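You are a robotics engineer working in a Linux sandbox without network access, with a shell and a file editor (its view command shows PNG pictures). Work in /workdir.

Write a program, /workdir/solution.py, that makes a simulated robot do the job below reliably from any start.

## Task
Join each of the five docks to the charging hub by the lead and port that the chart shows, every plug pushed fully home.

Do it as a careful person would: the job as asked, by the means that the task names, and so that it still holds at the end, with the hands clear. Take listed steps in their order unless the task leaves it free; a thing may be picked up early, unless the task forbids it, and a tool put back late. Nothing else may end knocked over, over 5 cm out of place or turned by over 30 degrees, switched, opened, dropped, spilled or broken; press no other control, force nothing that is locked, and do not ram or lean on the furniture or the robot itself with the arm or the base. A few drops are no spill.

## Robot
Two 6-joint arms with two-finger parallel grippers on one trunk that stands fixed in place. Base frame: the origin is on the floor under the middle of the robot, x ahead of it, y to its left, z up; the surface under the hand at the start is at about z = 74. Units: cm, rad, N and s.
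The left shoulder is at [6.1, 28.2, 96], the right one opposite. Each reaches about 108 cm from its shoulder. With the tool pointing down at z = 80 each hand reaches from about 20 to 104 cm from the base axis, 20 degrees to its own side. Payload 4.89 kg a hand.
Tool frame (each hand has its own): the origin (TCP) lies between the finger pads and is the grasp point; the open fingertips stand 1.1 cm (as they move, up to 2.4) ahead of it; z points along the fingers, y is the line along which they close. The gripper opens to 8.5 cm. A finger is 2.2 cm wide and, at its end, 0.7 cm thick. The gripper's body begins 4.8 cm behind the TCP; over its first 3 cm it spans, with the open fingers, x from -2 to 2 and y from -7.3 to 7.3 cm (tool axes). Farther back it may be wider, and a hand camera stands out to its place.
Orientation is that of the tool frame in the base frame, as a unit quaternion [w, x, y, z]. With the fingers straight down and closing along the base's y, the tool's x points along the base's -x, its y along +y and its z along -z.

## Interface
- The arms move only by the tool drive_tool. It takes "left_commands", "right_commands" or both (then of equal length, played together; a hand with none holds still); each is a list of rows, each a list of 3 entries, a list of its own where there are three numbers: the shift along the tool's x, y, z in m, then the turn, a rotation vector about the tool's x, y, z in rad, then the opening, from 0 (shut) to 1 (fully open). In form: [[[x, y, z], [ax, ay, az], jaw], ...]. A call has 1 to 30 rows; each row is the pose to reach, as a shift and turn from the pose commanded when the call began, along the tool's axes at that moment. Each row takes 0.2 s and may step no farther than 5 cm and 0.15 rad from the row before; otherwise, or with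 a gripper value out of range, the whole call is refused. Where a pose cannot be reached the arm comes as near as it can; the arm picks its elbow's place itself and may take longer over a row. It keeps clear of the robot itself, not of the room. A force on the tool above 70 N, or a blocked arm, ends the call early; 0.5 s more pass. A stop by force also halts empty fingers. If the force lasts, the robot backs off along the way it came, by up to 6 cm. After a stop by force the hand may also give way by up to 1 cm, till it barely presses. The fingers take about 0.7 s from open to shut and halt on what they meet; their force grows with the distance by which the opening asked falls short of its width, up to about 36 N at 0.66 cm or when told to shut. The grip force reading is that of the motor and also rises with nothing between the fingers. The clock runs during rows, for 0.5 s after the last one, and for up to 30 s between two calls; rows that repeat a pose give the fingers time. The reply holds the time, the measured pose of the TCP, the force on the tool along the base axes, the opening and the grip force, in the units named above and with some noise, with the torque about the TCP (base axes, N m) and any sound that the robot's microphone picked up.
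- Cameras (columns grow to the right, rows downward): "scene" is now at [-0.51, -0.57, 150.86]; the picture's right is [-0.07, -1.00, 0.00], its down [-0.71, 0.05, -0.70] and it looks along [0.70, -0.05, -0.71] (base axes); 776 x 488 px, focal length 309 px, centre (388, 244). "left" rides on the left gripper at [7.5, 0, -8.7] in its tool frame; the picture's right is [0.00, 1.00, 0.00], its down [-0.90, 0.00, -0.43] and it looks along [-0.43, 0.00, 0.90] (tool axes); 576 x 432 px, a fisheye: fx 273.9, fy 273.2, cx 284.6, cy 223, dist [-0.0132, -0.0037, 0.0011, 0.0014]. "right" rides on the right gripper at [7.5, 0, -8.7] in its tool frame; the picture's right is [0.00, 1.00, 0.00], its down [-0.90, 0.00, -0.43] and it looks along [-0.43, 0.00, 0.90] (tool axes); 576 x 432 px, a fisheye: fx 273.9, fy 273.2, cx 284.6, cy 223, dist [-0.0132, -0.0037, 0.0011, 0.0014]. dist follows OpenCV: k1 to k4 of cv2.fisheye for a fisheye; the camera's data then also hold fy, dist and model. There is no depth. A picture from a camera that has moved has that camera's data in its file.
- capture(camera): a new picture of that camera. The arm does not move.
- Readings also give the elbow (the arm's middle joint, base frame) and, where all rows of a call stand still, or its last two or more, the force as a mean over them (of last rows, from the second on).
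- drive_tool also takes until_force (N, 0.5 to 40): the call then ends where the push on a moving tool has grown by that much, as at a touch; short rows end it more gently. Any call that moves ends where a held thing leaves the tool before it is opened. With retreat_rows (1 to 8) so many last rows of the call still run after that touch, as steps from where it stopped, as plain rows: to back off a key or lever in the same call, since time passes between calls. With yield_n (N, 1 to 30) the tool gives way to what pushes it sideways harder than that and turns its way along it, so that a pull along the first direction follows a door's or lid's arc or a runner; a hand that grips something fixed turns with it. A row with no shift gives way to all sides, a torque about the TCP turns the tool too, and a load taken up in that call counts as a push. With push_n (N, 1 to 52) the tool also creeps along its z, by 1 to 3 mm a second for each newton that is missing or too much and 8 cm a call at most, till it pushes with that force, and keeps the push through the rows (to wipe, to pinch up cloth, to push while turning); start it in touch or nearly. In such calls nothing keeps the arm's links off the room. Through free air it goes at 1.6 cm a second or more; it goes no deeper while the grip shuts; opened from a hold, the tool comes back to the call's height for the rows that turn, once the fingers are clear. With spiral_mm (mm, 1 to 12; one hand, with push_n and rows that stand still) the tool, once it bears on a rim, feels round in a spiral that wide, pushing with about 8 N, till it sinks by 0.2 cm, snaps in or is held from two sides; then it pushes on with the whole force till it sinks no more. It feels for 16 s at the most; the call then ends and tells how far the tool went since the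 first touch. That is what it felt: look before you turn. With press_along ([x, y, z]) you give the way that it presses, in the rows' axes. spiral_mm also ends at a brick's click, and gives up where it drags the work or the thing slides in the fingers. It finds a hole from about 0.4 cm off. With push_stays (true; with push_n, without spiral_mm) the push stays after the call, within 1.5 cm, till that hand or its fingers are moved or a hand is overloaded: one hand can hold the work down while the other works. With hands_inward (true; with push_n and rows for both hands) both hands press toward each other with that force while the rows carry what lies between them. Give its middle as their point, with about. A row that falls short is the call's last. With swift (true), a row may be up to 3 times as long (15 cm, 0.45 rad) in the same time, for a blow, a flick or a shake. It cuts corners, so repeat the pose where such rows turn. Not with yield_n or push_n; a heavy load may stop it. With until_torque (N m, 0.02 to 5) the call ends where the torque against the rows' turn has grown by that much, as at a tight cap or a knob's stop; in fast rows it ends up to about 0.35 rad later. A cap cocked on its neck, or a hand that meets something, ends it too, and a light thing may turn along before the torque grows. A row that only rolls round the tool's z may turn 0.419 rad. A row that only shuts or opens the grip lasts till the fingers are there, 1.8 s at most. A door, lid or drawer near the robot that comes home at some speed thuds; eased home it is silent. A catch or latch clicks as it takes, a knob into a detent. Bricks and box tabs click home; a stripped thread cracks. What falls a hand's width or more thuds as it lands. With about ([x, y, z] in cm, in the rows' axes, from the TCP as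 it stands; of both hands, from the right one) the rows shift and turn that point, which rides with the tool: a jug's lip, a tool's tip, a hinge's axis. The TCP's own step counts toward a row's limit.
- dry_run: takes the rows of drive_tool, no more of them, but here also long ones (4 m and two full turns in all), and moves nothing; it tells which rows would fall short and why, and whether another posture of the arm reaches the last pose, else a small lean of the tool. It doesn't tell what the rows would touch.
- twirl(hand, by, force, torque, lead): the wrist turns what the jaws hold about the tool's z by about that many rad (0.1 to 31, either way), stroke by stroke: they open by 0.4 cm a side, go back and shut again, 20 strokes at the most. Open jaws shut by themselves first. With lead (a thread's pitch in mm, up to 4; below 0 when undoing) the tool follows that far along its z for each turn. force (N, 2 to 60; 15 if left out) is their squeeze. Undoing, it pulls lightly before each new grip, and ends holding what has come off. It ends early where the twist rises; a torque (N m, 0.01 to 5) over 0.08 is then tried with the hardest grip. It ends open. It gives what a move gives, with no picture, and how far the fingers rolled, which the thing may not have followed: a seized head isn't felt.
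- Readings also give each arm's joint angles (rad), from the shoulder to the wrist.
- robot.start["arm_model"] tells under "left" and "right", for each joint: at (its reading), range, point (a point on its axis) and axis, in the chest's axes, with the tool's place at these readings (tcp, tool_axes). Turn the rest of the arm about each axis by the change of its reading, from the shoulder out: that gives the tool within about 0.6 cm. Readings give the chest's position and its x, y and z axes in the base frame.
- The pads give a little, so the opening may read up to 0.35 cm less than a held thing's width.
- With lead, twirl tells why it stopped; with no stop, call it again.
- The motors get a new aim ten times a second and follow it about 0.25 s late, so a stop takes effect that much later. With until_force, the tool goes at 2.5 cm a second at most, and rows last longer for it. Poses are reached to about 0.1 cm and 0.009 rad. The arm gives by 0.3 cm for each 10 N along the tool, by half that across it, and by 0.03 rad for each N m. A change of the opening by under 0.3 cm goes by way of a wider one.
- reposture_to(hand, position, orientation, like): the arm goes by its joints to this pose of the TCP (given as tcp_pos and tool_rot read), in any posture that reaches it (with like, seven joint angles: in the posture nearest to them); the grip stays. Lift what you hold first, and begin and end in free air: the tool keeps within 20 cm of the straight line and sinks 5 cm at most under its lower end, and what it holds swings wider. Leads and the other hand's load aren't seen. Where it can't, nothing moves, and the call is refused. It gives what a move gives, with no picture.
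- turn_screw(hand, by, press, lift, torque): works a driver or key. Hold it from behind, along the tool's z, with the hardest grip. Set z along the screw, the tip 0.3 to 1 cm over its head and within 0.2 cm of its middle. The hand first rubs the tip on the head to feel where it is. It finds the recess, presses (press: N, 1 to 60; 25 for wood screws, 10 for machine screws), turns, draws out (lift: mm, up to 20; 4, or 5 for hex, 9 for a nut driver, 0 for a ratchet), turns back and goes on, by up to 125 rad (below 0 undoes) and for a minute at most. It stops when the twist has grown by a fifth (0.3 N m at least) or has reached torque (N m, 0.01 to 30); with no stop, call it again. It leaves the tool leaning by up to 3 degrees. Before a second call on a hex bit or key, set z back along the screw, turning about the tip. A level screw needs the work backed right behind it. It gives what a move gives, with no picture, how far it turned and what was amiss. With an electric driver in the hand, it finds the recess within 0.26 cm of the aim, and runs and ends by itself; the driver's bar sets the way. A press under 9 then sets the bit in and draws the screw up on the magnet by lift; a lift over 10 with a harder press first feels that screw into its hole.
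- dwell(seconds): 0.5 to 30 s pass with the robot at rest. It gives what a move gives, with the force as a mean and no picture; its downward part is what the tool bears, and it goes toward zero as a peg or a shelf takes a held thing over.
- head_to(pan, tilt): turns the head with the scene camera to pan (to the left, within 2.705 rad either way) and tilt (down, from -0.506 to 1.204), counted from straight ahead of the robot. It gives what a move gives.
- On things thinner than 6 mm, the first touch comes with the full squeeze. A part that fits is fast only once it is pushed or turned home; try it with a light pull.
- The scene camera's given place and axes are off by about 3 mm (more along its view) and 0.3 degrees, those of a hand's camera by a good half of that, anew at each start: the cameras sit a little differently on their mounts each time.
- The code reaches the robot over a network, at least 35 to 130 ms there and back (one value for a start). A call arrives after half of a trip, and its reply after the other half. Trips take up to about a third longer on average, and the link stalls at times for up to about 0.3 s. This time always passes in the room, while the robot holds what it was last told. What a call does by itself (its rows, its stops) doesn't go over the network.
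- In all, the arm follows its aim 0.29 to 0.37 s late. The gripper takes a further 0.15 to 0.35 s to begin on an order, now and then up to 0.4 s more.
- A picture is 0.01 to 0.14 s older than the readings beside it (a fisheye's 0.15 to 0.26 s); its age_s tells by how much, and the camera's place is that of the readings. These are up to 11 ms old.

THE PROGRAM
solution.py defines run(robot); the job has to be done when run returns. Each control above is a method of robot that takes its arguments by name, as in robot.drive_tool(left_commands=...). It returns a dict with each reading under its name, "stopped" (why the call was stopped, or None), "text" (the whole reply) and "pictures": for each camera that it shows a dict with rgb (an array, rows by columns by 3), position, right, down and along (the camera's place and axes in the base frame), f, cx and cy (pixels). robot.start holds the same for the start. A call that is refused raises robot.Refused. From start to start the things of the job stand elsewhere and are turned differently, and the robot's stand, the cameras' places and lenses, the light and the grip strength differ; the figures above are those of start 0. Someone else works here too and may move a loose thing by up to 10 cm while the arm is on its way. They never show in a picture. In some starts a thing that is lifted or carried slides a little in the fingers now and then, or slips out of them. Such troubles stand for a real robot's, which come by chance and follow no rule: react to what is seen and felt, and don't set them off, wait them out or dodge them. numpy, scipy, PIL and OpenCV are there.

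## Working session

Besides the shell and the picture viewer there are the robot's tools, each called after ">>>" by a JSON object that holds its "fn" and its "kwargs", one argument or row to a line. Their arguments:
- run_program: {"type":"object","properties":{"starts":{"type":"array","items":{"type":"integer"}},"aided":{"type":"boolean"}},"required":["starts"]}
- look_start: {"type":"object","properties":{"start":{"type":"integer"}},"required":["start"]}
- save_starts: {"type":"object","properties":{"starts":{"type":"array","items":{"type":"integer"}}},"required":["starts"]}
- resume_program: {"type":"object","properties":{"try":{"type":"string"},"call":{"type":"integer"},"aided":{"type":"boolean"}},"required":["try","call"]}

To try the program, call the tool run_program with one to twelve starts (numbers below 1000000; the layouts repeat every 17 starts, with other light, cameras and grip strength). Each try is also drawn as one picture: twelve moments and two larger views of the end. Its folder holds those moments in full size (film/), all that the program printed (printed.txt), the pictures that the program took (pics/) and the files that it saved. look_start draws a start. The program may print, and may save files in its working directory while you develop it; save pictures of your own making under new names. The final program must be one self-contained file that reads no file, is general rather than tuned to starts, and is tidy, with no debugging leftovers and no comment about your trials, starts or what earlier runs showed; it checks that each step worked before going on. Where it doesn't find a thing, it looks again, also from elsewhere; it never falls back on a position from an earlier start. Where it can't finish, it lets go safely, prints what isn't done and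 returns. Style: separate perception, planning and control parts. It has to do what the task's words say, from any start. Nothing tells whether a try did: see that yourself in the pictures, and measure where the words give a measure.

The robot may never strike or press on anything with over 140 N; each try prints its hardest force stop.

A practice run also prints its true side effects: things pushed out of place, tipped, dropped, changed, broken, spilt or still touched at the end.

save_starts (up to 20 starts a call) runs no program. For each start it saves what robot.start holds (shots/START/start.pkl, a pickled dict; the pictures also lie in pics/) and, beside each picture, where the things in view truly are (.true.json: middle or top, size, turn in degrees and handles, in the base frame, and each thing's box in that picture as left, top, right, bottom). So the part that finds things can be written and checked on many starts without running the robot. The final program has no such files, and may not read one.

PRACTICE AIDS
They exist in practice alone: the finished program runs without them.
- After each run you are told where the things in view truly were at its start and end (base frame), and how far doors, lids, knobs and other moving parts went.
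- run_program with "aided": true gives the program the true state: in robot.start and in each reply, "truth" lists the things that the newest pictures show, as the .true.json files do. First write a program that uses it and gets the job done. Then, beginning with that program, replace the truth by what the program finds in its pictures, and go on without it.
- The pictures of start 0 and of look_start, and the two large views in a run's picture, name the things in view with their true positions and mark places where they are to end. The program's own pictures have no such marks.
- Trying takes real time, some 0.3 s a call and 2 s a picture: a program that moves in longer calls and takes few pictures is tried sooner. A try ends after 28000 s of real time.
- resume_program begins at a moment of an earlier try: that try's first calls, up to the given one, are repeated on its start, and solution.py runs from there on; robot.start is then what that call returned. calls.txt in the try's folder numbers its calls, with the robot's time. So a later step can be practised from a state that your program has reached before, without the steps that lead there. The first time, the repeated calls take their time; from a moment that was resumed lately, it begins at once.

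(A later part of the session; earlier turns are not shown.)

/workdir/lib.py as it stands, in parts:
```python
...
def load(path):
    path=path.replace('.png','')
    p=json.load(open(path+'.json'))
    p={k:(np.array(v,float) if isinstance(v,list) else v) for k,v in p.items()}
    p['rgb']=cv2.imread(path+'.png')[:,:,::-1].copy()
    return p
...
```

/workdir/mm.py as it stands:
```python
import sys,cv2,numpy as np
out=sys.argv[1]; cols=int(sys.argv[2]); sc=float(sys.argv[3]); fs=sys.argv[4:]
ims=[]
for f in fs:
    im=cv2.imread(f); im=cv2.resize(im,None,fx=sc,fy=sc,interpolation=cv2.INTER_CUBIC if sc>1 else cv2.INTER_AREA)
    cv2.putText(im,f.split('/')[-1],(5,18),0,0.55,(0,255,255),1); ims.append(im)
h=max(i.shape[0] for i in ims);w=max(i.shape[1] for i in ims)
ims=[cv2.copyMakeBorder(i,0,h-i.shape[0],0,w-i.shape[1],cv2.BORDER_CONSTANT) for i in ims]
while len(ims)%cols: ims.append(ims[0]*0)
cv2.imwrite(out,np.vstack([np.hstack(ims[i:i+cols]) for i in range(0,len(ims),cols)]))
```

```bash
cd /workdir; ls runs; cut -c1-400 runs/006*/printed.txt
```

```text
002_start1
003_start0
004_start0
005_start0
006_start0
006_start1
006_start10
006_start11
006_start2
006_start3
006_start4
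006_start5
006_start6
006_start7
006_start8
006_start9
L t 1.7 cmd [ 58.  24. 100.] err [-0.2  -0.07 -0.04] rot [-0.     0.002  0.002] F [0.0, -0.6, -0.4] [1.04, -0.35, -0.15] T [0.0, 0.01, 0.01] w 8.5 0.1 []
R t 1.7 cmd [ 58. -22. 100.] err [-0.01  0.07 -0.03] rot [0.002 0.002 0.   ] F [-0.2, 0.2, -0.6] [0.95, 0.02, -0.38] T [0.02, 0.02, -0.01] w 8.51 0.1 []
L t 4.0 cmd [58. 22. 92.] err [-0.01 -0.03  0.06] rot [ 0.003  0.    -0.001] F [-0.2, 0.4, -1.3] [-0.2, 0.31, 1.0] T [0.01, -0.04, 0.0] w 8.5 0.0 []
R t 4.0 cmd [ 58. -18.  92.] err [ 0.03  0.02 -0.03] rot [0.002 0.    0.001] F [-0.5, 0.4, -0.2] [-0.04, 0.22, 0.67] T [0.02, -0.01, 0.0] w 8.51 0.1 []
L t 6.6 cmd [ 72.   6. 106.] err [-0.08 -0.04  0.19] rot [ 0.001  0.001 -0.002] F [-1.1, -0.1, 0.2] [0.29, -0.39, 0.43] T [0.01, 0.02, 0.0] w 8.5 0.0 []
R t 6.6 cmd [ 45. -42. 100.] err [-0.08  0.06 -0.02] rot [ 0.002 -0.     0.004] F [0.5, 0.9, -0.3] [-1.08, -0.5, 0.0] T [0.0, 0.01, -0.01] w 8.51 0.1 []
L t 10.0 cmd [ 45.  44. 100.] err [-0.18 -0.19  0.  ] rot [-0.006 -0.    -0.002] F [1.2, 0.7, -0.4] [-0.8, 0.7, -0.07] T [0.0, -0.01, 0.01] w 8.5 0.0 []
R t 10.0 cmd [ 45. -42. 100.] err [-0.08  0.06 -0.02] rot [ 0.002 -0.     0.004] F [0.0, -1.0, 0.5] [-0.1, -0.02, -0.07] T [0.0, 0.0, -0.01] w 8.51 0.0 []
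left [82, -10, 80] 0 every row is in reach ['every row is in reach', 'truth', 'pictures']
left [82, -20, 80] 0 every row is in reach ['every row is in reach', 'truth', 'pictures']
left [82, -30, 80] 0 left hand would fall short: row 1 (row 1: joint 3 at its end (1 is at the shoulder); short by 8.2 cm and 0.0 rad; no clear posture reaches the last pose from here) ['left hand would fall short', 'truth', 'pictures']
left [82, 48, 80] 0 every row is in reach ['every row is in reach', 'truth', 'pictures']
left [78, 40, 77] 1.5 every row is in reach ['every row is in reach', 'truth', 'pictures']
left [78, 40, 77] -1.5 every row is in reach ['every row is in reach', 'truth', 'pictures']
left [78, 0, 77] 1.5 every row is in reach ['every row is in reach', 'truth', 'pictures']
left [78, 0, 77] -1.5 every row is in reach ['every row is in reach', 'truth', 'pictures']
left [72, 30, 77] 2.8 every row is in reach ['every row is in reach', 'truth', 'pictures']
left [72, 30, 77] -2.8 every row is in reach ['every row is in reach', 'truth', 'pictures']
left [72, 0, 77] 2.8 left hand would fall short: row 1 (row 1: joint 6 at its end (1 is at the shoulder); short by 2.1 cm and 0.122 rad; no clear posture reaches the last pose from here; it does with the tool turned by [0.105, -0.227, -0.052] rad about the base axes) ['left hand would fall short', 'truth', 'pictures']
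left [72, 0, 77] -2.8 every row is in reach ['every row is in reach', 'truth', 'pictures']
right [82, 10, 80] 0 every row is in reach ['every row is in reach', 'truth', 'pictures']
right [82, 20, 80] 0 right hand would fall short: row 1 (row 1: joint 3 at its end (1 is at the shoulder); short by 0.5 cm and 0.0 rad; no clear posture reaches the last pose from here; it does with the tool turned by [0.506, 0.0, 0.157] rad about the base axes) ['right hand would fall short', 'truth', 'pictures']
right [82, 30, 80] 0 right hand would fall short: row 1 (row 1: joint 3 at its end (1 is at the shoulder); short by 8.3 cm and 0.017 rad; no clear posture reaches the last pose from here) ['right hand would fall short', 'truth', 'pictures']
right [82, -48, 80] 0 every row is in reach ['every row is in reach', 'truth', 'pictures']
right [78, -40, 77] 1.5 every row is in reach ['every row is in reach', 'truth', 'pictures']
right [78, -40, 77] -1.5 every row is in reach ['every row is in reach', 'truth', 'pictures']
right [78, 0, 77] 1.5 every row is in reach ['every row is in reach', 'truth', 'pictures']
right [78, 0, 77] -1.5 every row is in reach ['every row is in reach', 'truth', 'pictures']
right [72, -30, 77] 2.8 every row is in reach ['every row is in reach', 'truth', 'pictures']
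right [72, -30, 77] -2.8 every row is in reach ['every row is in reach', 'truth', 'pictures']
right [72, 0, 77] 2.8 every row is in reach ['every row is in reach', 'truth', 'pictures']
right [72, 0, 77] -2.8 right hand would fall short: row 1 (row 1: joint 6 at its end (1 is at the shoulder); short by 2.0 cm and 0.122 rad; no clear posture reaches the last pose from here; it does with the tool turned by [-0.105, -0.227, 0.052] rad about the base axes) ['right hand would fall short', 'truth', 'pictures']
L t 1.9 cmd [ 58.  24. 100.] err [0.07 0.07 0.28] rot [ 0.002 -0.    -0.004] F [-0.1, 1.0, -0.4] [0.33, 0.89, -0.31] T [0.03, 0.0, -0.04] w 8.51 0.1 []
R t 1.9 cmd [ 58. -22. 100.] err [ 0.01 -0.19  0.07] rot [ 0.     0.004 -0.002] F [0.5, 0.0, 0.1] [0.96, 0.69, 0.05] T [-0.01, -0.03, -0.04] w 8.53 0.0 []
L t 4.1 cmd [58. 22. 92.] err [-0.04  0.01 -0.13] rot [-0.003  0.001 -0.003] F [0.9, -0.4, -0.2] [0.06, 0.15, 0.98] T [0.01, -0.01, 0.04] w 8.51 0.0 []
R t 4.1 cmd [ 58. -18.  92.] err [0.06 0.01 0.02] rot [ 0.004  0.001 -0.   ] F [0.2, 0.8, -0.1] [-0.09, 0.07, 0.99] T [0.02, -0.01, 0.0] w 8.53 0.1 []
L t 6.7 cmd [ 72.   6. 106.] err [ 0.06 -0.14 -0.24] rot [ 0.001  0.001 -0.002] F [-0.5, -0.1, 0.4] [0.49, -0.37, 0.43] T [0.0, 0.04, 0.01] w 8.51 0.0 []
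R t 6.7 cmd [ 45. -42. 100.] err [-0.03 -0.17  0.04] rot [-0.002 -0.002  0.004] F [0.2, 0.0, 0.0] [-1.1, -0.69, -0.03] T [0.01, 0.0, -0.02] w 8.53 0.1 []
L t 10.1 cmd [ 45.  44. 100.] err [-0.28  0.01 -0.41] rot [-0.002 -0.002 -0.002] F [-0.6, -0.3, -1.2] [-0.8, 0.78, -0.56] T [-0.03, 0.0, 0.0] w 8.51 0.1 []
R t 10.1 cmd [ 45. -42. 100.] err [-0.01 -0.19  0.09] rot [-0.002 -0.002  0.006] F [-0.1, 0.0, 0.1] [0.43, 0.16, -0.19] T [0.0, 0.02, -0.02] w 8.53 0.1 []
L t 1.7 cmd [ 58.  24. 100.] err [ 0.06  0.02 -0.1 ] rot [-0.002  0.004 -0.   ] F [0.6, -0.2, -0.5] [0.2, -0.3, -0.53] T [0.02, 0.0, -0.02] w 8.52 0.1 []
R t 1.7 cmd [ 58. -22. 100.] err [-0.12 -0.01 -0.18] rot [0.002 0.004 0.002] F [-0.1, -0.9, -0.2] [0.71, -0.5, -0.05] T [-0.02, 0.02, 0.01] w 8.51 0.0 []
L t 3.9 cmd [58. 22. 92.] err [0.01 0.01 0.07] rot [-0.004  0.001 -0.001] F [-0.4, 0.3, -0.9] [-0.04, -0.08, 1.19] T [0.0, 0.0, -0.01] w 8.52 0.0 []
R t 3.9 cmd [ 58. -18.  92.] err [ 0.01 -0.11 -0.18] rot [0.    0.001 0.   ] F [0.6, 0.5, -0.7] [0.09, 0.32, 0.17] T [-0.01, 0.02, 0.04] w 8.51 0.1 []
L t 6.6 cmd [ 72.   6. 106.] err [-0.01  0.06  0.08] rot [ 0.002  0.001 -0.004] F [0.7, 0.2, 0.1] [0.78, -0.49, 0.33] T [0.01, -0.01, -0.01] w 8.52 0.1 []
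R t 6.6 cmd [ 45. -42. 100.] err [-0.17  0.07  0.01] rot [ 0.004 -0.002  0.002] F [0.4, 0.1, 0.7] [-0.66, -0.52, 0.12] T [-0.01, -0.01, 0.01] w 8.51 0.1 []
L t 9.9 cmd [ 45.  44. 100.] err [-0.07 -0.2   0.08] rot [-0.004 -0.002 -0.004] F [0.2, -0.8, 0.7] [-0.63, 0.55, -0.48] T [-0.01, -0.03, 0.04] w 8.52 0.1 []
R t 9.9 cmd [ 45. -42. 100.] err [-0.17  0.09  0.02] rot [ 0.004 -0.002  0.002] F [-0.1, -0.9, 0.1] [0.03, -0.04, -0.09] T [0.06, -0.02, 0.02] w 8.51 0.2 []
L t 1.6 cmd [ 58.  24. 100.] err [-0.16  0.03  0.02] rot [-0.002 -0.    -0.   ] F [0.0, -0.2, 0.3] [0.32, 0.06, -0.4] T [0.03, -0.03, -0.03] w 8.53 0.1 []
R t 1.6 cmd [ 58. -22. 100.] err [-0.04  0.06 -0.06] rot [0.004 0.002 0.   ] F [-0.5, 0.1, -0.7] [0.61, -0.06, -0.46] T [0.03, -0.01, 0.02] w 8.53 0.0 []
L t 3.8 cmd [58. 22. 92.] err [ 0.   -0.09 -0.02] rot [ 0.001  0.003 -0.002] F [0.0, -0.1, -0.2] [0.02, -0.35, 0.75] T [-0.02, -0.03, -0.02] w 8.53 0.0 []
R t 3.8 cmd [ 58. -18.  92.] err [ 0.02 -0.08 -0.13] rot [0.002 0.003 0.001] F [-0.2, 0.0, -0.7] [0.08, 0.05, 0.93] T [0.01, -0.01, 0.03] w 8.53 0.0 []
L t 6.3 cmd [ 72.   6. 106.] err [0.13 0.16 0.  ] rot [0.002 0.001 0.001] F [0.7, -0.6, 0.3] [0.46, -0.54, 0.4] T [0.03, -0.04, 0.0] w 8.53 0.0 []
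R t 6.3 cmd [ 45. -42. 100.] err [-0.15  0.03  0.31] rot [ 0.002 -0.002  0.004] F [-0.1, 0.0, -1.1] [-0.93, -0.65, -0.19] T [0.01, -0.03, 0.0] w 8.53 0.1 []
L t 9.6 cmd [ 45.  44. 100.] err [0.03 0.14 0.25] rot [ 0.    -0.002 -0.002] F [-0.7, 0.2, 1.3] [-0.87, 0.63, -0.3] T [0.01, -0.02, 0.02] w 8.53 0.0 []
R t 9.6 cmd [ 45. -42. 100.] err [-0.14  0.04  0.32] rot [ 0.002 -0.002  0.004] F [0.4, 0.3, -0.5] [-0.03, 0.05, 0.08] T [-0.03, -0.01, 0.0] w 8.53 0.0 []
L t 1.7 cmd [ 58.  24. 100.] err [-0.31  0.08 -0.15] rot [ 0. -0.  0.] F [0.0, 0.0, 0.4] [0.86, 0.47, -0.21] T [0.0, 0.0, 0.0] w 8.52 0.1 []
R t 1.7 cmd [ 58. -22. 100.] err [-0.11 -0.16 -0.16] rot [ 0.     0.002 -0.002] F [-0.3, -0.4, 0.0] [0.16, 0.57, -0.03] T [0.04, -0.01, -0.06] w 8.53 0.1 []
L t 4.0 cmd [58. 22. 92.] err [-0.14  0.    0.07] rot [-0.002 -0.002 -0.001] F [-0.1, 0.3, 0.4] [-0.14, 0.02, 0.52] T [-0.02, -0.03, 0.02] w 8.52 0.0 []
R t 4.0 cmd [ 58. -18.  92.] err [ 0.04 -0.06  0.05] rot [ 0.001  0.003 -0.002] F [-0.2, 0.0, -0.6] [0.08, -0.3, 0.86] T [0.03, 0.0, -0.01] w 8.53 0.1 []
L t 6.7 cmd [ 72.   6. 106.] err [-0.09  0.06 -0.03] rot [ 0.005  0.003 -0.002] F [-0.1, -0.6, -0.1] [0.48, -0.55, 0.16] T [0.0, 0.01, -0.01] w 8.52 0.0 []
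R t 6.7 cmd [ 45. -42. 100.] err [ 0.01 -0.13 -0.22] rot [ 0.004 -0.004  0.   ] F [0.8, -0.5, -0.4] [-0.99, -0.54, 0.22] T [-0.02, -0.01, -0.04] w 8.53 0.0 []
L t 10.1 cmd [ 45.  44. 100.] err [-0.04  0.16 -0.03] rot [ 0.     0.002 -0.002] F [-0.7, -0.7, -0.3] [-0.97, 0.75, -0.48] T [0.02, -0.01, 0.0] w 8.52 0.1 []
R t 10.1 cmd [ 45. -42. 100.] err [ 0.01 -0.13 -0.22] rot [ 0.004 -0.004  0.   ] F [0.6, -0.8, -0.2] [-0.29, -0.22, -0.05] T [0.03, 0.03, 0.01] w 8.53 0.1 []
L t 1.7 cmd [ 58.  24. 100.] err [ 0.01 -0.1  -0.01] rot [-0.002  0.002  0.002] F [0.4, 0.5, 0.1] [0.45, -0.2, -0.37] T [0.02, 0.0, 0.01] w 8.52 0.1 []
R t 1.7 cmd [ 58. -22. 100.] err [-0.04 -0.07  0.01] rot [-0.002  0.002 -0.   ] F [-0.2, -0.6, 0.2] [0.4, 0.23, -0.43] T [0.06, -0.03, -0.02] w 8.55 0.1 []
L t 3.8 cmd [58. 22. 92.] err [ 0.04  0.01 -0.02] rot [-0.002  0.001 -0.001] F [0.9, -0.8, -1.1] [-0.11, 0.03, 0.91] T [-0.01, 0.0, -0.02] w 8.52 0.1 []
R t 3.8 cmd [ 58. -18.  92.] err [ 0.14 -0.05  0.14] rot [0.    0.001 0.   ] F [-0.5, -0.2, 0.1] [-0.25, 0.04, 0.56] T [0.0, 0.0, -0.02] w 8.55 0.0 []
L t 6.4 cmd [ 72.   6. 106.] err [ 0.14 -0.05  0.17] rot [-0.002  0.001 -0.001] F [-0.1, -0.7, 0.1] [0.65, -0.56, 0.2] T [-0.02, -0.01, 0.02] w 8.52 0.1 []
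R t 6.4 cmd [ 45. -42. 100.] err [-0.02 -0.1   0.09] rot [ 0.002 -0.     0.   ] F [-1.2, -0.5, 0.4] [-0.84, -0.8, 0.3] T [0.0, 0.0, 0.02] w 8.55 0.0 []
L t 9.7 cmd [ 45.  44. 100.] err [-0.35  0.14  0.04] rot [-0.002 -0.    -0.   ] F [-0.2, -0.5, 1.0] [-0.95, 0.8, -0.19] T [0.0, 0.01, 0.0] w 8.52 0.0 []
R t 9.7 cmd [ 45. -42. 100.] err [-0.02 -0.08  0.1 ] rot [ 0.002 -0.     0.   ] F [0.0, -0.9, 0.2] [0.47, -0.11, -0.03] T [-0.01, 0.0, 0.04] w 8.55 0.0 []
L t 1.8 cmd [ 58.  24. 100.] err [-0.04 -0.07  0.08] rot [ 0.002 -0.     0.002] F [-0.2, -0.4, -0.2] [0.17, -0.31, -0.34] T [0.01, -0.04, 0.0] w 8.54 0.0 []
R t 1.8 cmd [ 58. -22. 100.] err [ 0.08 -0.02  0.05] rot [0.004 0.002 0.   ] F [-0.8, 0.4, -0.4] [0.87, -0.65, -0.39] T [0.02, 0.02, 0.02] w 8.52 0.1 []
L t 4.0 cmd [58. 22. 92.] err [-0.03 -0.06 -0.03] rot [-0.001 -0.002  0.002] F [-0.2, 0.3, 0.8] [-0.02, 0.03, 1.03] T [0.03, -0.02, 0.0] w 8.54 0.0 []
R t 4.0 cmd [ 58. -18.  92.] err [ 0.04 -0.13  0.02] rot [-0.002  0.005 -0.001] F [0.8, 0.3, 1.0] [0.12, 0.21, 0.73] T [0.0, -0.03, 0.03] w 8.52 0.0 []
L t 6.7 cmd [ 72.   6. 106.] err [-0.04 -0.01  0.  ] rot [ 0.001 -0.001 -0.002] F [0.3, 0.9, 0.9] [0.7, -0.49, 0.21] T [0.01, 0.02, -0.02] w 8.54 0.1 []
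R t 6.7 cmd [ 45. -42. 100.] err [-0.03  0.02  0.07] rot [-0.002  0.004  0.004] F [0.2, 0.3, 0.9] [-1.02, -0.64, -0.11] T [0.05, 0.0, 0.01] w 8.52 0.0 []
L t 10.1 cmd [ 45.  44. 100.] err [ 0.   -0.06 -0.04] rot [ 0. -0.  0.] F [0.0, 0.8, 0.4] [-1.0, 0.75, -0.06] T [0.03, 0.02, 0.0] w 8.54 0.0 []
R t 10.1 cmd [ 45. -42. 100.] err [-0.01  0.05  0.08] rot [-0.002  0.004  0.004] F [-1.1, 0.0, -0.7] [-0.15, -0.25, -0.1] T [-0.01, 0.0, 0.0] w 8.52 0.0 []
L t 1.5 cmd [ 58.  24. 100.] err [-0.03 -0.08 -0.01] rot [ 0.004  0.002 -0.002] F [0.2, 1.1, 0.8] [0.82, 0.57, -0.49] T [0.0, 0.01, -0.01] w 8.52 0.1 []
R t 1.5 cmd [ 58. -22. 100.] err [-0.01 -0.04  0.  ] rot [0.    0.002 0.   ] F [0.0, 0.1, 0.6] [-0.14, -0.42, 0.01] T [0.03, 0.02, -0.01] w 8.53 0.1 []
L t 3.9 cmd [58. 22. 92.] err [-0.1  -0.06 -0.03] rot [0.    0.001 0.   ] F [-0.5, -0.4, -0.7] [-0.13, 0.32, 0.92] T [0.03, -0.01, 0.04] w 8.52 0.0 []
R t 3.9 cmd [ 58. -18.  92.] err [-0.06  0.02 -0.05] rot [ 0.    -0.002  0.   ] F [0.5, 0.5, 0.4] [0.14, 0.2, 0.76] T [0.02, 0.03, -0.03] w 8.53 0.1 []
L t 6.7 cmd [ 72.   6. 106.] err [-0.08 -0.01  0.  ] rot [0.002 0.002 0.001] F [0.3, 0.3, 0.5] [0.43, -0.52, -0.02] T [0.0, 0.0, -0.02] w 8.52 0.1 []
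R t 6.7 cmd [ 45. -42. 100.] err [-0.08 -0.08 -0.05] rot [-0.002 -0.004 -0.002] F [-0.6, -0.1, 0.0] [-0.67, -0.49, -0.05] T [0.01, 0.0, -0.01] w 8.53 0.0 []
L t 10.1 cmd [ 45.  44. 100.] err [ 0.01  0.05 -0.06] rot [ 0.002 -0.002 -0.006] F [-0.1, 0.6, 0.8] [-0.41, 0.55, -0.18] T [-0.01, 0.01, 0.01] w 8.52 0.1 []
R t 10.1 cmd [ 45. -42. 100.] err [-0.06 -0.02 -0.06] rot [-0.002 -0.004 -0.   ] F [0.7, -0.2, -0.2] [-0.42, -0.09, 0.04] T [-0.05, -0.01, -0.02] w 8.53 0.1 []
L t 1.6 cmd [ 58.  24. 100.] err [-0.27 -0.24 -0.16] rot [0.002 0.002 0.002] F [-0.7, 0.0, -0.2] [0.53, -0.54, -0.23] T [0.02, 0.0, -0.02] w 8.53 0.0 []
R t 1.6 cmd [ 58. -22. 100.] err [ 0.07 -0.14  0.02] rot [0.002 0.004 0.   ] F [0.4, 0.2, 0.2] [0.0, -0.55, -0.15] T [0.02, 0.04, 0.01] w 8.51 0.0 []
L t 3.9 cmd [58. 22. 92.] err [-0.11 -0.01 -0.3 ] rot [-0.002  0.001 -0.001] F [-0.1, -0.1, 0.6] [-0.17, -0.13, 0.72] T [-0.02, 0.03, 0.0] w 8.53 0.1 []
R t 3.9 cmd [ 58. -18.  92.] err [-0.11 -0.18  0.  ] rot [ 0.001 -0.002 -0.002] F [-0.4, -0.4, -0.1] [-0.16, -0.02, 0.76] T [0.0, -0.01, -0.01] w 8.51 0.1 []
L t 6.5 cmd [ 72.   6. 106.] err [-0.37  0.1  -0.04] rot [ 0.    -0.001  0.004] F [0.0, -0.5, 0.0] [0.14, -0.48, 0.37] T [-0.02, 0.0, -0.03] w 8.53 0.0 []
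R t 6.5 cmd [ 45. -42. 100.] err [-0.02 -0.05 -0.38] rot [ 0.     0.002 -0.004] F [-0.3, -0.5, -0.1] [-1.19, -0.65, 0.2] T [-0.01, 0.01, 0.01] w 8.51 0.1 []
L t 9.9 cmd [ 45.  44. 100.] err [ 0.   -0.15 -0.27] rot [-0.006 -0.004 -0.002] F [-0.3, -0.1, -0.5] [-0.62, 1.05, 0.08] T [-0.04, 0.0, -0.03] w 8.53 0.1 []
R t 9.9 cmd [ 45. -42. 100.] err [ 0.   -0.02 -0.38] rot [ 0.     0.002 -0.004] F [-0.4, -0.5, 0.6] [0.0, -0.12, 0.02] T [0.03, 0.0, -0.04] w 8.51 0.0 []
L t 1.9 cmd [ 58.  24. 100.] err [-0.13  0.08  0.09] rot [-0.002 -0.002  0.002] F [-0.2, 0.6, -0.3] [0.0, -0.6, -0.73] T [-0.02, -0.01, 0.0] w 8.52 0.1 []
R t 1.9 cmd [ 58. -22. 100.] err [ 0.05 -0.18  0.06] rot [ 0. -0.  0.] F [-0.1, -0.3, 0.0] [0.61, -0.35, -0.29] T [0.01, 0.02, 0.02] w 8.52 0.1 []
L t 4.1 cmd [58. 22. 92.] err [ 0.08  0.09 -0.06] rot [-0.003 -0.002  0.003] F [-0.5, 0.7, -0.8] [-0.31, 0.02, 0.64] T [-0.01, -0.03, -0.01] w 8.52 0.0 []
R t 4.1 cmd [ 58. -18.  92.] err [ 0.06 -0.09 -0.07] rot [ 0.001  0.    -0.002] F [-0.8, 0.2, -0.3] [-0.13, -0.14, 0.96] T [-0.01, 0.01, 0.02] w 8.52 0.0 []
L t 6.6 cmd [ 72.   6. 106.] err [-0.09  0.08 -0.04] rot [-0.003  0.001  0.001] F [0.1, 0.3, 0.0] [0.51, -0.59, 0.0] T [0.02, 0.03, 0.03] w 8.52 0.0 []
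R t 6.6 cmd [ 45. -42. 100.] err [0.06 0.13 0.21] rot [ 0.002  0.002 -0.002] F [0.2, 0.1, -0.2] [-0.71, -0.82, 0.2] T [0.0, -0.01, 0.0] w 8.52 0.0 []
L t 10.0 cmd [ 45.  44. 100.] err [ 0.13 -0.14  0.03] rot [-0.004 -0.002 -0.   ] F [0.2, 0.6, -0.4] [-0.81, 0.72, -0.3] T [0.02, 0.01, 0.0] w 8.52 0.0 []
R t 10.0 cmd [ 45. -42. 100.] err [0.05 0.13 0.22] rot [0.002 0.002 0.   ] F [0.1, 0.2, -0.4] [0.21, -0.04, 0.36] T [0.03, 0.0, -0.01] w 8.52 0.3 []
L t 1.7 cmd [ 58.  24. 100.] err [-0.11  0.34 -0.15] rot [0.    0.002 0.   ] F [-0.2, -0.2, -0.8] [-0.24, -0.2, 0.02] T [-0.01, 0.01, 0.05] w 8.5 0.2 []
R t 1.7 cmd [ 58. -22. 100.] err [-0.06 -0.02  0.06] rot [-0.002 -0.    -0.   ] F [-0.1, -0.4, -0.1] [0.76, 0.2, -0.41] T [-0.01, -0.01, -0.02] w 8.53 0.1 []
L t 4.0 cmd [58. 22. 92.] err [-0.04  0.09 -0.02] rot [0.002 0.001 0.001] F [-0.1, 0.5, -0.1] [0.12, 0.15, 0.85] T [0.01, 0.03, -0.02] w 8.5 0.0 []
R t 4.0 cmd [ 58. -18.  92.] err [-0.02  0.02  0.01] rot [ 0.001 -0.002 -0.002] F [-0.3, 0.4, 0.0] [0.14, 0.06, 0.86] T [-0.01, -0.02, 0.01] w 8.53 0.1 []
L t 6.8 cmd [ 72.   6. 106.] err [ 0.09 -0.03 -0.21] rot [-0.002  0.001  0.004] F [0.2, 0.0, -0.2] [0.48, -0.63, -0.01] T [-0.01, -0.03, -0.01] w 8.5 0.1 []
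R t 6.8 cmd [ 45. -42. 100.] err [ 0.02  0.08 -0.07] rot [-0.    -0.     0.002] F [-0.3, 0.1, -0.1] [-0.9, -0.37, 0.13] T [0.0, 0.0, 0.0] w 8.53 0.0 []
L t 10.2 cmd [ 45.  44. 100.] err [ 0.09 -0.13 -0.34] rot [-0.    -0.     0.004] F [-0.4, -0.2, 0.7] [-0.7, 0.49, -0.58] T [0.03, 0.0, -0.02] w 8.5 0.1 []
R t 10.2 cmd [ 45. -42. 100.] err [ 0.06  0.1  -0.1 ] rot [-0.    -0.     0.002] F [0.6, -0.3, -1.0] [-0.15, -0.11, -0.23] T [0.01, 0.01, 0.01] w 8.53 0.1 []
L t 1.7 cmd [ 58.  24. 100.] err [0.06 0.   0.03] rot [-0.    -0.     0.002] F [0.1, -0.4, 1.1] [-0.01, -0.29, -0.29] T [0.0, 0.0, 0.02] w 8.52 0.0 []
R t 1.7 cmd [ 58. -22. 100.] err [ 0.08  0.06 -0.12] rot [ 0.004  0.002 -0.002] F [0.0, 0.3, 1.3] [0.29, 0.13, -0.69] T [-0.01, -0.01, 0.0] w 8.53 0.0 []
L t 4.1 cmd [58. 22. 92.] err [0.01 0.   0.07] rot [0.    0.001 0.   ] F [0.4, 0.8, -0.6] [0.09, 0.09, 0.82] T [-0.02, 0.01, 0.0] w 8.52 0.1 []
R t 4.1 cmd [ 58. -18.  92.] err [ 0.01  0.04 -0.08] rot [ 0.004 -0.002 -0.   ] F [-0.4, 0.2, 0.3] [0.07, -0.04, 0.84] T [0.0, 0.03, 0.0] w 8.53 0.1 []
L t 6.8 cmd [ 72.   6. 106.] err [-0.1   0.02  0.06] rot [0.002 0.001 0.001] F [0.0, -0.7, 0.2] [0.79, -0.15, 0.34] T [0.03, 0.01, -0.04] w 8.52 0.1 []
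R t 6.8 cmd [ 45. -42. 100.] err [-0.09  0.08 -0.09] rot [-0.    -0.002  0.002] F [0.0, 0.4, 0.2] [-1.04, -1.03, -0.12] T [-0.04, 0.0, 0.02] w 8.53 0.1 []
L t 10.3 cmd [ 45.  44. 100.] err [ 0.   -0.05  0.  ] rot [-0.002 -0.    -0.   ] F [-0.7, 0.2, -0.4] [-0.97, 0.95, -0.16] T [-0.02, -0.05, 0.01] w 8.52 0.1 []
R t 10.3 cmd [ 45. -42. 100.] err [-0.07  0.11 -0.09] rot [-0.    -0.002  0.002] F [0.4, -0.9, 0.4] [0.06, 0.21, -0.05] T [0.0, 0.0, 0.0] w 8.53 0.0 []
```

```bash
cd /workdir
ls runs/006_start1 runs/006_start1/pics | tr '\n' ' '; python3 mm.py v/a.png 3 1.0 $(ls runs/006_start1/pics/*.png | grep -v 000_ | grep -v scene) $(ls runs/006_start8/pics/*left.png | tail -1)
```

```text
runs/006_start1: calls.txt film film.png log.pkl pics printed.txt solution.py  runs/006_start1/pics: 000_left.json 000_left.png 000_right.json 000_right.png 000_scene.json 000_scene.png 002_left.json 002_left.png 003_right.json 003_right.png 005_left.json 005_left.png 006_right.json 006_right.png 009_left.json 009_left.png 011_scene.json 011_scene.png 
```

View /workdir/v/a.png

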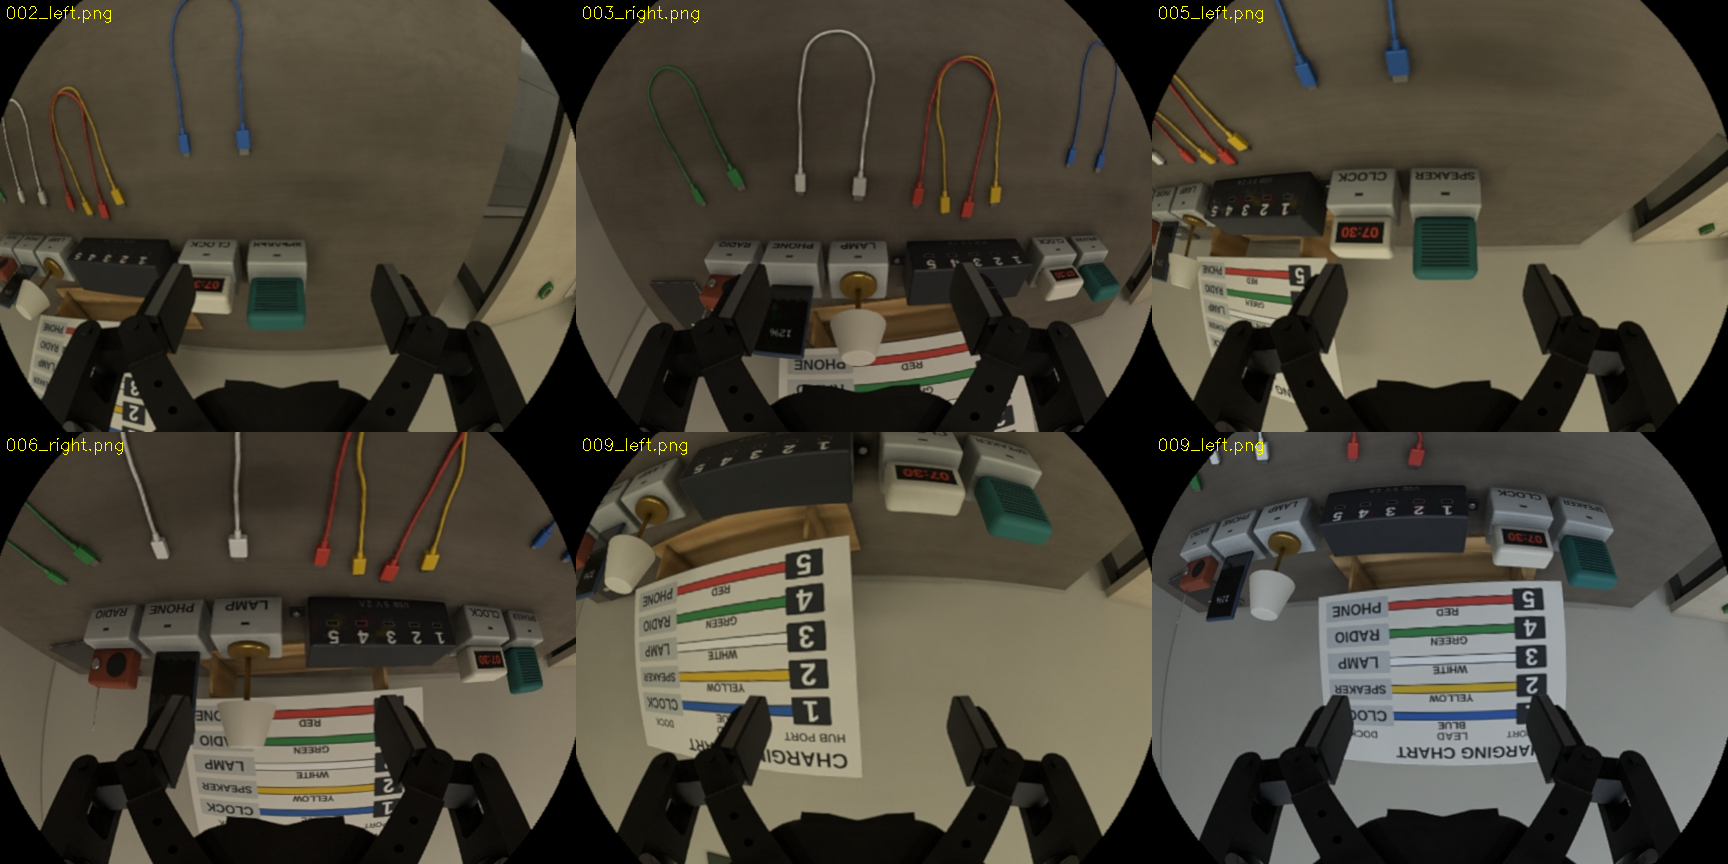

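```bash
mkdir -p /workdir/src; cd /workdir; cat > src/a_geom.py <<'E'
"""Joins five docks to a charging hub by the leads and ports that a chart shows.

Lengths are in cm, angles in rad and forces in N, in the robot's base frame.
The parts: geometry, perception, planning, control, and the job that uses them.
"""
import itertools
from dataclasses import dataclass, field

import cv2
import numpy as np
from scipy import ndimage
from scipy.optimize import least_squares, linear_sum_assignment
from scipy.spatial.transform import Rotation

# ---------------------------------------------------------------------------
# Dimensions and geometry
# ---------------------------------------------------------------------------

UP = np.array([0.0, 0.0, 1.0])
SIDES = {"left": 1.0, "right": -1.0}
COLOURS = ("blue", "yellow", "white", "green", "red")
TABLE_Z = 74.0
PORT_HEIGHT = 4.0
BODY_LENGTH = 2.6
SLEEVE_LENGTH = 0.9
CABLE_RADIUS = 0.2
FINGER_REACH = 2.4
FINGER_WIDTH = 2.2
FINGER_THICKNESS = 0.7
FULL_OPENING = 8.5


@dataclass(frozen=True)
class Kind:
    """The shape of a plug: its moulded body and the metal shell ahead of it."""
    name: str
    width: float
    height: float
    shell_width: float
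    shell_height: float
    shell_length: float


WIDE = Kind("wide", 1.7, 0.9, 1.2, 0.45, 0.9)
SMALL = Kind("small", 1.4, 0.8, 0.85, 0.3, 0.7)
KINDS = (WIDE, SMALL)


def turn(axis, angle):
    return Rotation.from_euler(axis, angle).as_matrix()


def heading(yaw):
    return np.array([np.cos(yaw), np.sin(yaw), 0.0])


def wrap(angle):
    return (angle + np.pi) % (2 * np.pi) - np.pi


def tool_axes(yaw, lean, roll=0.0):
    """Tool axes for fingers that point down, leant forward toward the heading yaw."""
    return turn("z", yaw) @ turn("x", roll) @ turn("y", -lean) @ np.diag([-1.0, 1.0, -1.0])


def box_corners(low, high):
    return np.array(list(itertools.product(*zip(low, high))), float)


class View:
    """A picture from a hand's fisheye camera, with that camera's place and axes."""

    LENS_RADIUS = 1.07

    def __init__(self, picture, side, tcp, tool, opening):
        self.rgb = np.asarray(picture["rgb"], np.float32)
        self.side, self.tcp, self.tool = side, tcp, tool
        self.focal = np.array([picture["f"], picture["fy"]], float)
        self.middle = np.array([picture["cx"], picture["cy"]], float)
        self.dist = np.asarray(picture["dist"], float)
        u, _, vt = np.linalg.svd(np.array([picture[k] for k in ("right", "down", "along")], float))
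        self.given = np.asarray(picture["position"], float), u @ vt
        self.remount(np.zeros(6))
        reach = FINGER_REACH - 1.2 * (opening / FULL_OPENING) ** 3
        tip = tcp + tool @ [FINGER_WIDTH / 2, opening / 2, reach]
        self.finger_row = self.project(tip)[1] - 7

    def remount(self, mount):
        """Corrects the given camera pose by a shift and a turn in the camera's own axes."""
        position, axes = self.given
        self.position = position + mount[:3] @ axes
        self.axes = Rotation.from_rotvec(mount[3:]).as_matrix() @ axes
        return self

    def _stretch(self, angle):
        return 1 + angle ** 2 * np.polyval(self.dist[::-1], angle ** 2)

    def project(self, points):
        local = (np.asarray(points, float) - self.position) @ self.axes.T
        radius = np.maximum(np.hypot(local[..., 0], local[..., 1]), 1e-9)
        angle = np.minimum(np.arctan2(radius, local[..., 2]), 1.6)
        scale = angle * self._stretch(angle) / radius
        return self.middle + self.focal * local[..., :2] * scale[..., None]

    def sees(self, pixels, past_fingers=False):
        """Tells which pixels lie inside the lens's circle and clear of the hand."""
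        rows, columns = self.rgb.shape[:2]
        u, v = pixels[..., 0], pixels[..., 1]
        radius = np.linalg.norm((pixels - self.middle) / self.focal, axis=-1)
        bottom = rows - 2 if past_fingers else self.finger_row
        return (u > 1) & (u < columns - 2) & (v > 1) & (v < bottom) & (radius < self.LENS_RADIUS)

    def sample(self, points, image=None, past_fingers=False):
        """The picture's values at a grid of points in the room, and which of them are seen."""
        pixels = self.project(points).astype(np.float32)
        source = self.rgb if image is None else image
        values = cv2.remap(source, pixels[..., 0], pixels[..., 1], cv2.INTER_LINEAR)
        return values, self.sees(pixels, past_fingers)


def grid(origin, across, down, columns, rows):
    """Points origin + c * across + r * down, as an array of rows by columns by 3."""
    return origin + np.multiply.outer(rows, down)[:, None] + np.multiply.outer(columns, across)[None]
E
cat > src/b_station.py <<'E'


# ---------------------------------------------------------------------------
# Perception: the hub and the docks
# ---------------------------------------------------------------------------

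@dataclass
class Front:
    """The upright plane in which the fronts of the hub and the docks stand."""
    distance: float
    yaw: float

    @property
    def inward(self):
        return heading(self.yaw)

    @property
    def rightward(self):
        return heading(self.yaw - np.pi / 2)

    def point(self, along, height, before=0.0):
        return (self.distance - before) * self.inward + along * self.rightward + (TABLE_Z + height) * UP

    def along(self, point):
        return point @ self.rightward

    def before(self, point):
        return self.distance - point @ self.inward

    def picture(self, view, along, heights, past_fingers=False):
        points = grid(self.point(0.0, 0.0), self.rightward, UP, along, heights)
        rgb, seen = view.sample(points, past_fingers=past_fingers)
        return rgb.mean(axis=2), seen


def find_front(views):
    """Sweeps an upright plane through the room to where two views agree on what it shows."""
    def agreement(front, step):
        along, heights = np.arange(-60, 60, step), np.arange(5.0, 0.5, -step)
        details, both = [], True
        for view in views:
            grey, seen = front.picture(view, along, heights)
            grey = np.log(grey + 10)
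            details.append(cv2.GaussianBlur(grey, (0, 0), 0.7) - cv2.blur(grey, (13, 1)))
            both = both & seen
        a, b = (np.clip(d, -0.25, 0.25) * both for d in details)
        return (a * b).sum() / np.sqrt((a * a).sum() * (b * b).sum() + 1e-9)

    def best(distances, yaws, step):
        fronts = [Front(d, y) for d in distances for y in yaws]
        scores = [agreement(f, step) for f in fronts]
        return fronts[int(np.argmax(scores))], max(scores)

    front, _ = best(np.arange(64, 98, 0.6), np.arange(-0.3, 0.31, 0.03), 0.4)
    front, score = best(front.distance + np.arange(-0.6, 0.61, 0.15),
                        front.yaw + np.arange(-0.03, 0.031, 0.005), 0.2)
    return front if score > 0.3 else None


def soft_box(xs, ys, width, height, blur):
    def edge(values, size):
        return 1 / (1 + np.exp(np.clip(1.7 * (np.abs(values) - size / 2) / blur, -30, 30)))
    return np.outer(edge(ys, height), edge(xs, width))


def port_pattern(kind, step, blur):
    """A hub's port is a light rim on a dark front, a dock's a dark slot in a light one."""
    xs, ys = step * np.arange(-round(1.1 / step), round(1.1 / step) + 1), \
        step * np.arange(-round(0.6 / step), round(0.6 / step) + 1)
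    if kind is WIDE:
        pattern = soft_box(xs, ys, 1.52, 0.76, blur) - 1.25 * soft_box(xs, ys, 1.34, 0.58, blur)
    else:
        pattern = -soft_box(xs, ys, 0.95, 0.38, blur)
    return pattern.astype(np.float32)


def peak_offset(values):
    a, b, c = values
    return 0.5 * (a - c) / min(a - 2 * b + c, -1e-9)


def spot_ports(view, front, kind, span, past_fingers=False):
    """The points on the front, within span, at which a view shows ports for this kind of plug."""
    step = 0.04
    along = np.arange(span[0] - 1.2, span[1] + 1.2, step)
    heights = np.arange(PORT_HEIGHT + 1.3, PORT_HEIGHT - 1.3, -step)
    grey, seen = front.picture(view, along, heights, past_fingers)
    blur = 0.8 * np.linalg.norm(front.point(np.mean(span), PORT_HEIGHT) - view.position) / view.focal[0]
    pattern = port_pattern(kind, step, blur)
    rows, columns = pattern.shape
    score = cv2.matchTemplate(grey, pattern, cv2.TM_CCOEFF_NORMED)
    peaks = (score == ndimage.maximum_filter(score, (41, 61))) & (score > (0.5 if kind is WIDE else 0.75))
    found = []
    for r, c in np.argwhere(peaks[1:-1, 1:-1]) + 1:
        window = np.s_[r:r + rows, c:c + columns]
        if seen[window].all() and grey[window].std() > 0.08 * grey[window].mean():
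            row = r + rows // 2 + peak_offset(score[r - 1:r + 2, c])
            column = c + columns // 2 + peak_offset(score[r, c - 1:c + 2])
            found.append(front.point(along[0] + step * column, heights[0] - step * row))
    return found
E
cat > dev.py <<'E'
import glob,pickle,numpy as np,cv2
np.set_printoptions(precision=3,suppress=True,linewidth=200)
exec(''.join(open(f).read() for f in sorted(glob.glob('/workdir/src/[a-z]_*.py'))),globals())
def qR(q): return Rotation.from_quat([q[1],q[2],q[3],q[0]]).as_matrix()
def save(n,im):
    im=np.clip(im,0,255).astype(np.uint8)
    cv2.imwrite(n,im[:,:,::-1] if im.ndim==3 else im)
def tile(ims,cols):
    ims=[np.repeat(i[...,None],3,2) if i.ndim==2 else i for i in ims]
    h=max(i.shape[0] for i in ims);w=max(i.shape[1] for i in ims)
    ims=[np.pad(i,((0,h-i.shape[0]+2),(0,w-i.shape[1]+2),(0,0))) for i in ims]
    while len(ims)%cols: ims.append(ims[0]*0)
    return np.vstack([np.hstack(ims[i:i+cols]) for i in range(0,len(ims),cols)])
E
python3 - <<'E'
import pickle
o=pickle.load(open('/workdir/runs/006_start1/log.pkl','rb'))[0]
print(o.keys(), o['text'])
E
```

```text
dict_keys(['stopped', 'text', 'taken', 'truth', 'pictures', 'tag']) taken
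```

```bash
cd /workdir; cat > t1.py <<'E'
from dev import *
import time
poses=[('left',[58,24,100],.15),('right',[58,-22,100],.15),('left',[58,22,92],.75),('right',[58,-18,92],.75),('left',[72,6,106],.85)]
def views(s):
    log=pickle.load(open(f'runs/006_start{s}/log.pkl','rb'))
    return [View(o['pictures'][sd],sd,np.array(p,float),tool_axes(0,l),8.5) for o,(sd,p,l) in zip(log,poses)],log
if __name__=='__main__':
  ims=[]
  for s in range(12):
    V,_=views(s); t=time.time()
    f=find_front(V[2:4]); 
    print(s,round(f.distance,2),round(f.yaw,3),round(time.time()-t,1),round(V[0].finger_row))
    for v in V[2:4]:
        mid=f.along(v.position)
        for kind in KINDS:
            P=[p for a in np.arange(-30,31,10) for p in spot_ports(v,f,kind,(mid+a-5.2,mid+a+5.2))]
            print('   ',v.side,kind.name,[(round(float(p[1]),1),round(float(p[2]),1)) for p in P]) if s<4 else None
        g,seen=f.picture(v,np.arange(-55,55,.06),np.arange(7,-.5,-.06))
        if s<6: ims.append(255*(g*seen/255)**.7)
  save('v/a.png',tile(ims,1))
E
python3 t1.py
```

```text
0 85.15 -0.005 1.3 254
    left wide [(33.1, 77.7), (22.5, 77.7), (12.0, 77.7), (8.4, 77.7), (4.8, 77.7), (1.2, 77.7), (-2.5, 77.7), (-12.7, 77.8)]
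    left small [(33.1, 77.7), (22.5, 77.7), (-12.7, 77.8)]
    right wide [(12.2, 77.9), (8.6, 77.9), (5.0, 77.9), (1.3, 77.9), (-2.3, 77.9), (-12.7, 77.9), (-22.7, 77.9), (-32.7, 77.8)]
    right small [(-12.7, 77.9), (-22.7, 77.9), (-32.7, 77.8)]
1 75.25 0.01 1.3 244
    left wide [(22.9, 78.1), (12.5, 78.0), (2.1, 78.0), (-1.5, 77.9), (-5.1, 77.9), (-8.8, 77.9)]
    left small [(22.9, 78.1), (12.5, 78.0)]
    right wide [(12.7, 77.7), (2.3, 77.7), (-1.3, 77.7), (-4.9, 77.7), (-8.6, 77.7), (-12.2, 77.7), (-22.7, 77.6), (-22.7, 77.6), (-33.0, 77.6), (-43.4, 77.6)]
    right small [(12.7, 77.7), (-22.7, 77.6), (-22.7, 77.6), (-33.0, 77.6), (-43.4, 77.6)]
2 85.15 -0.0 1.3 257
    left wide [(28.0, 77.8), (17.4, 77.8), (7.0, 77.8), (7.0, 77.8), (3.4, 77.8), (-0.2, 77.8), (-3.9, 77.8), (-7.5, 77.8)]
    left small [(28.0, 77.8), (17.4, 77.8)]
    right wide [(7.2, 77.6), (7.2, 77.6), (3.5, 77.6), (-0.1, 77.6), (-7.3, 77.7), (-3.7, 77.6), (-17.7, 77.7), (-27.8, 77.7), (-37.9, 77.7)]
    right small [(-17.7, 77.7), (-27.8, 77.7), (-37.9, 77.7)]
3 84.85 0.005 1.3 250
    left wide [(37.8, 78.2), (27.3, 78.2), (27.3, 78.2), (16.9, 78.2), (13.4, 78.2), (9.8, 78.2), (6.2, 78.2), (2.6, 78.2), (-7.7, 78.2)]
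    left small [(37.7, 78.2), (27.3, 78.2), (27.3, 78.2), (-7.7, 78.2)]
    right wide [(17.2, 78.1), (13.6, 78.1), (10.0, 78.0), (6.5, 78.0), (2.8, 78.0), (-7.6, 78.0), (-17.6, 77.9), (-27.8, 77.9)]
    right small [(-7.5, 78.0), (-17.7, 77.9), (-27.8, 77.9)]
4 80.2 -0.0 1.3 252
5 79.9 0.01 1.3 250
6 79.6 -0.015 1.3 256
7 80.35 -0.005 1.3 251
8 85.3 0.015 1.4 253
9 74.95 -0.0 1.4 248
10 79.9 -0.0 1.3 250
11 75.55 -0.01 1.3 251
```

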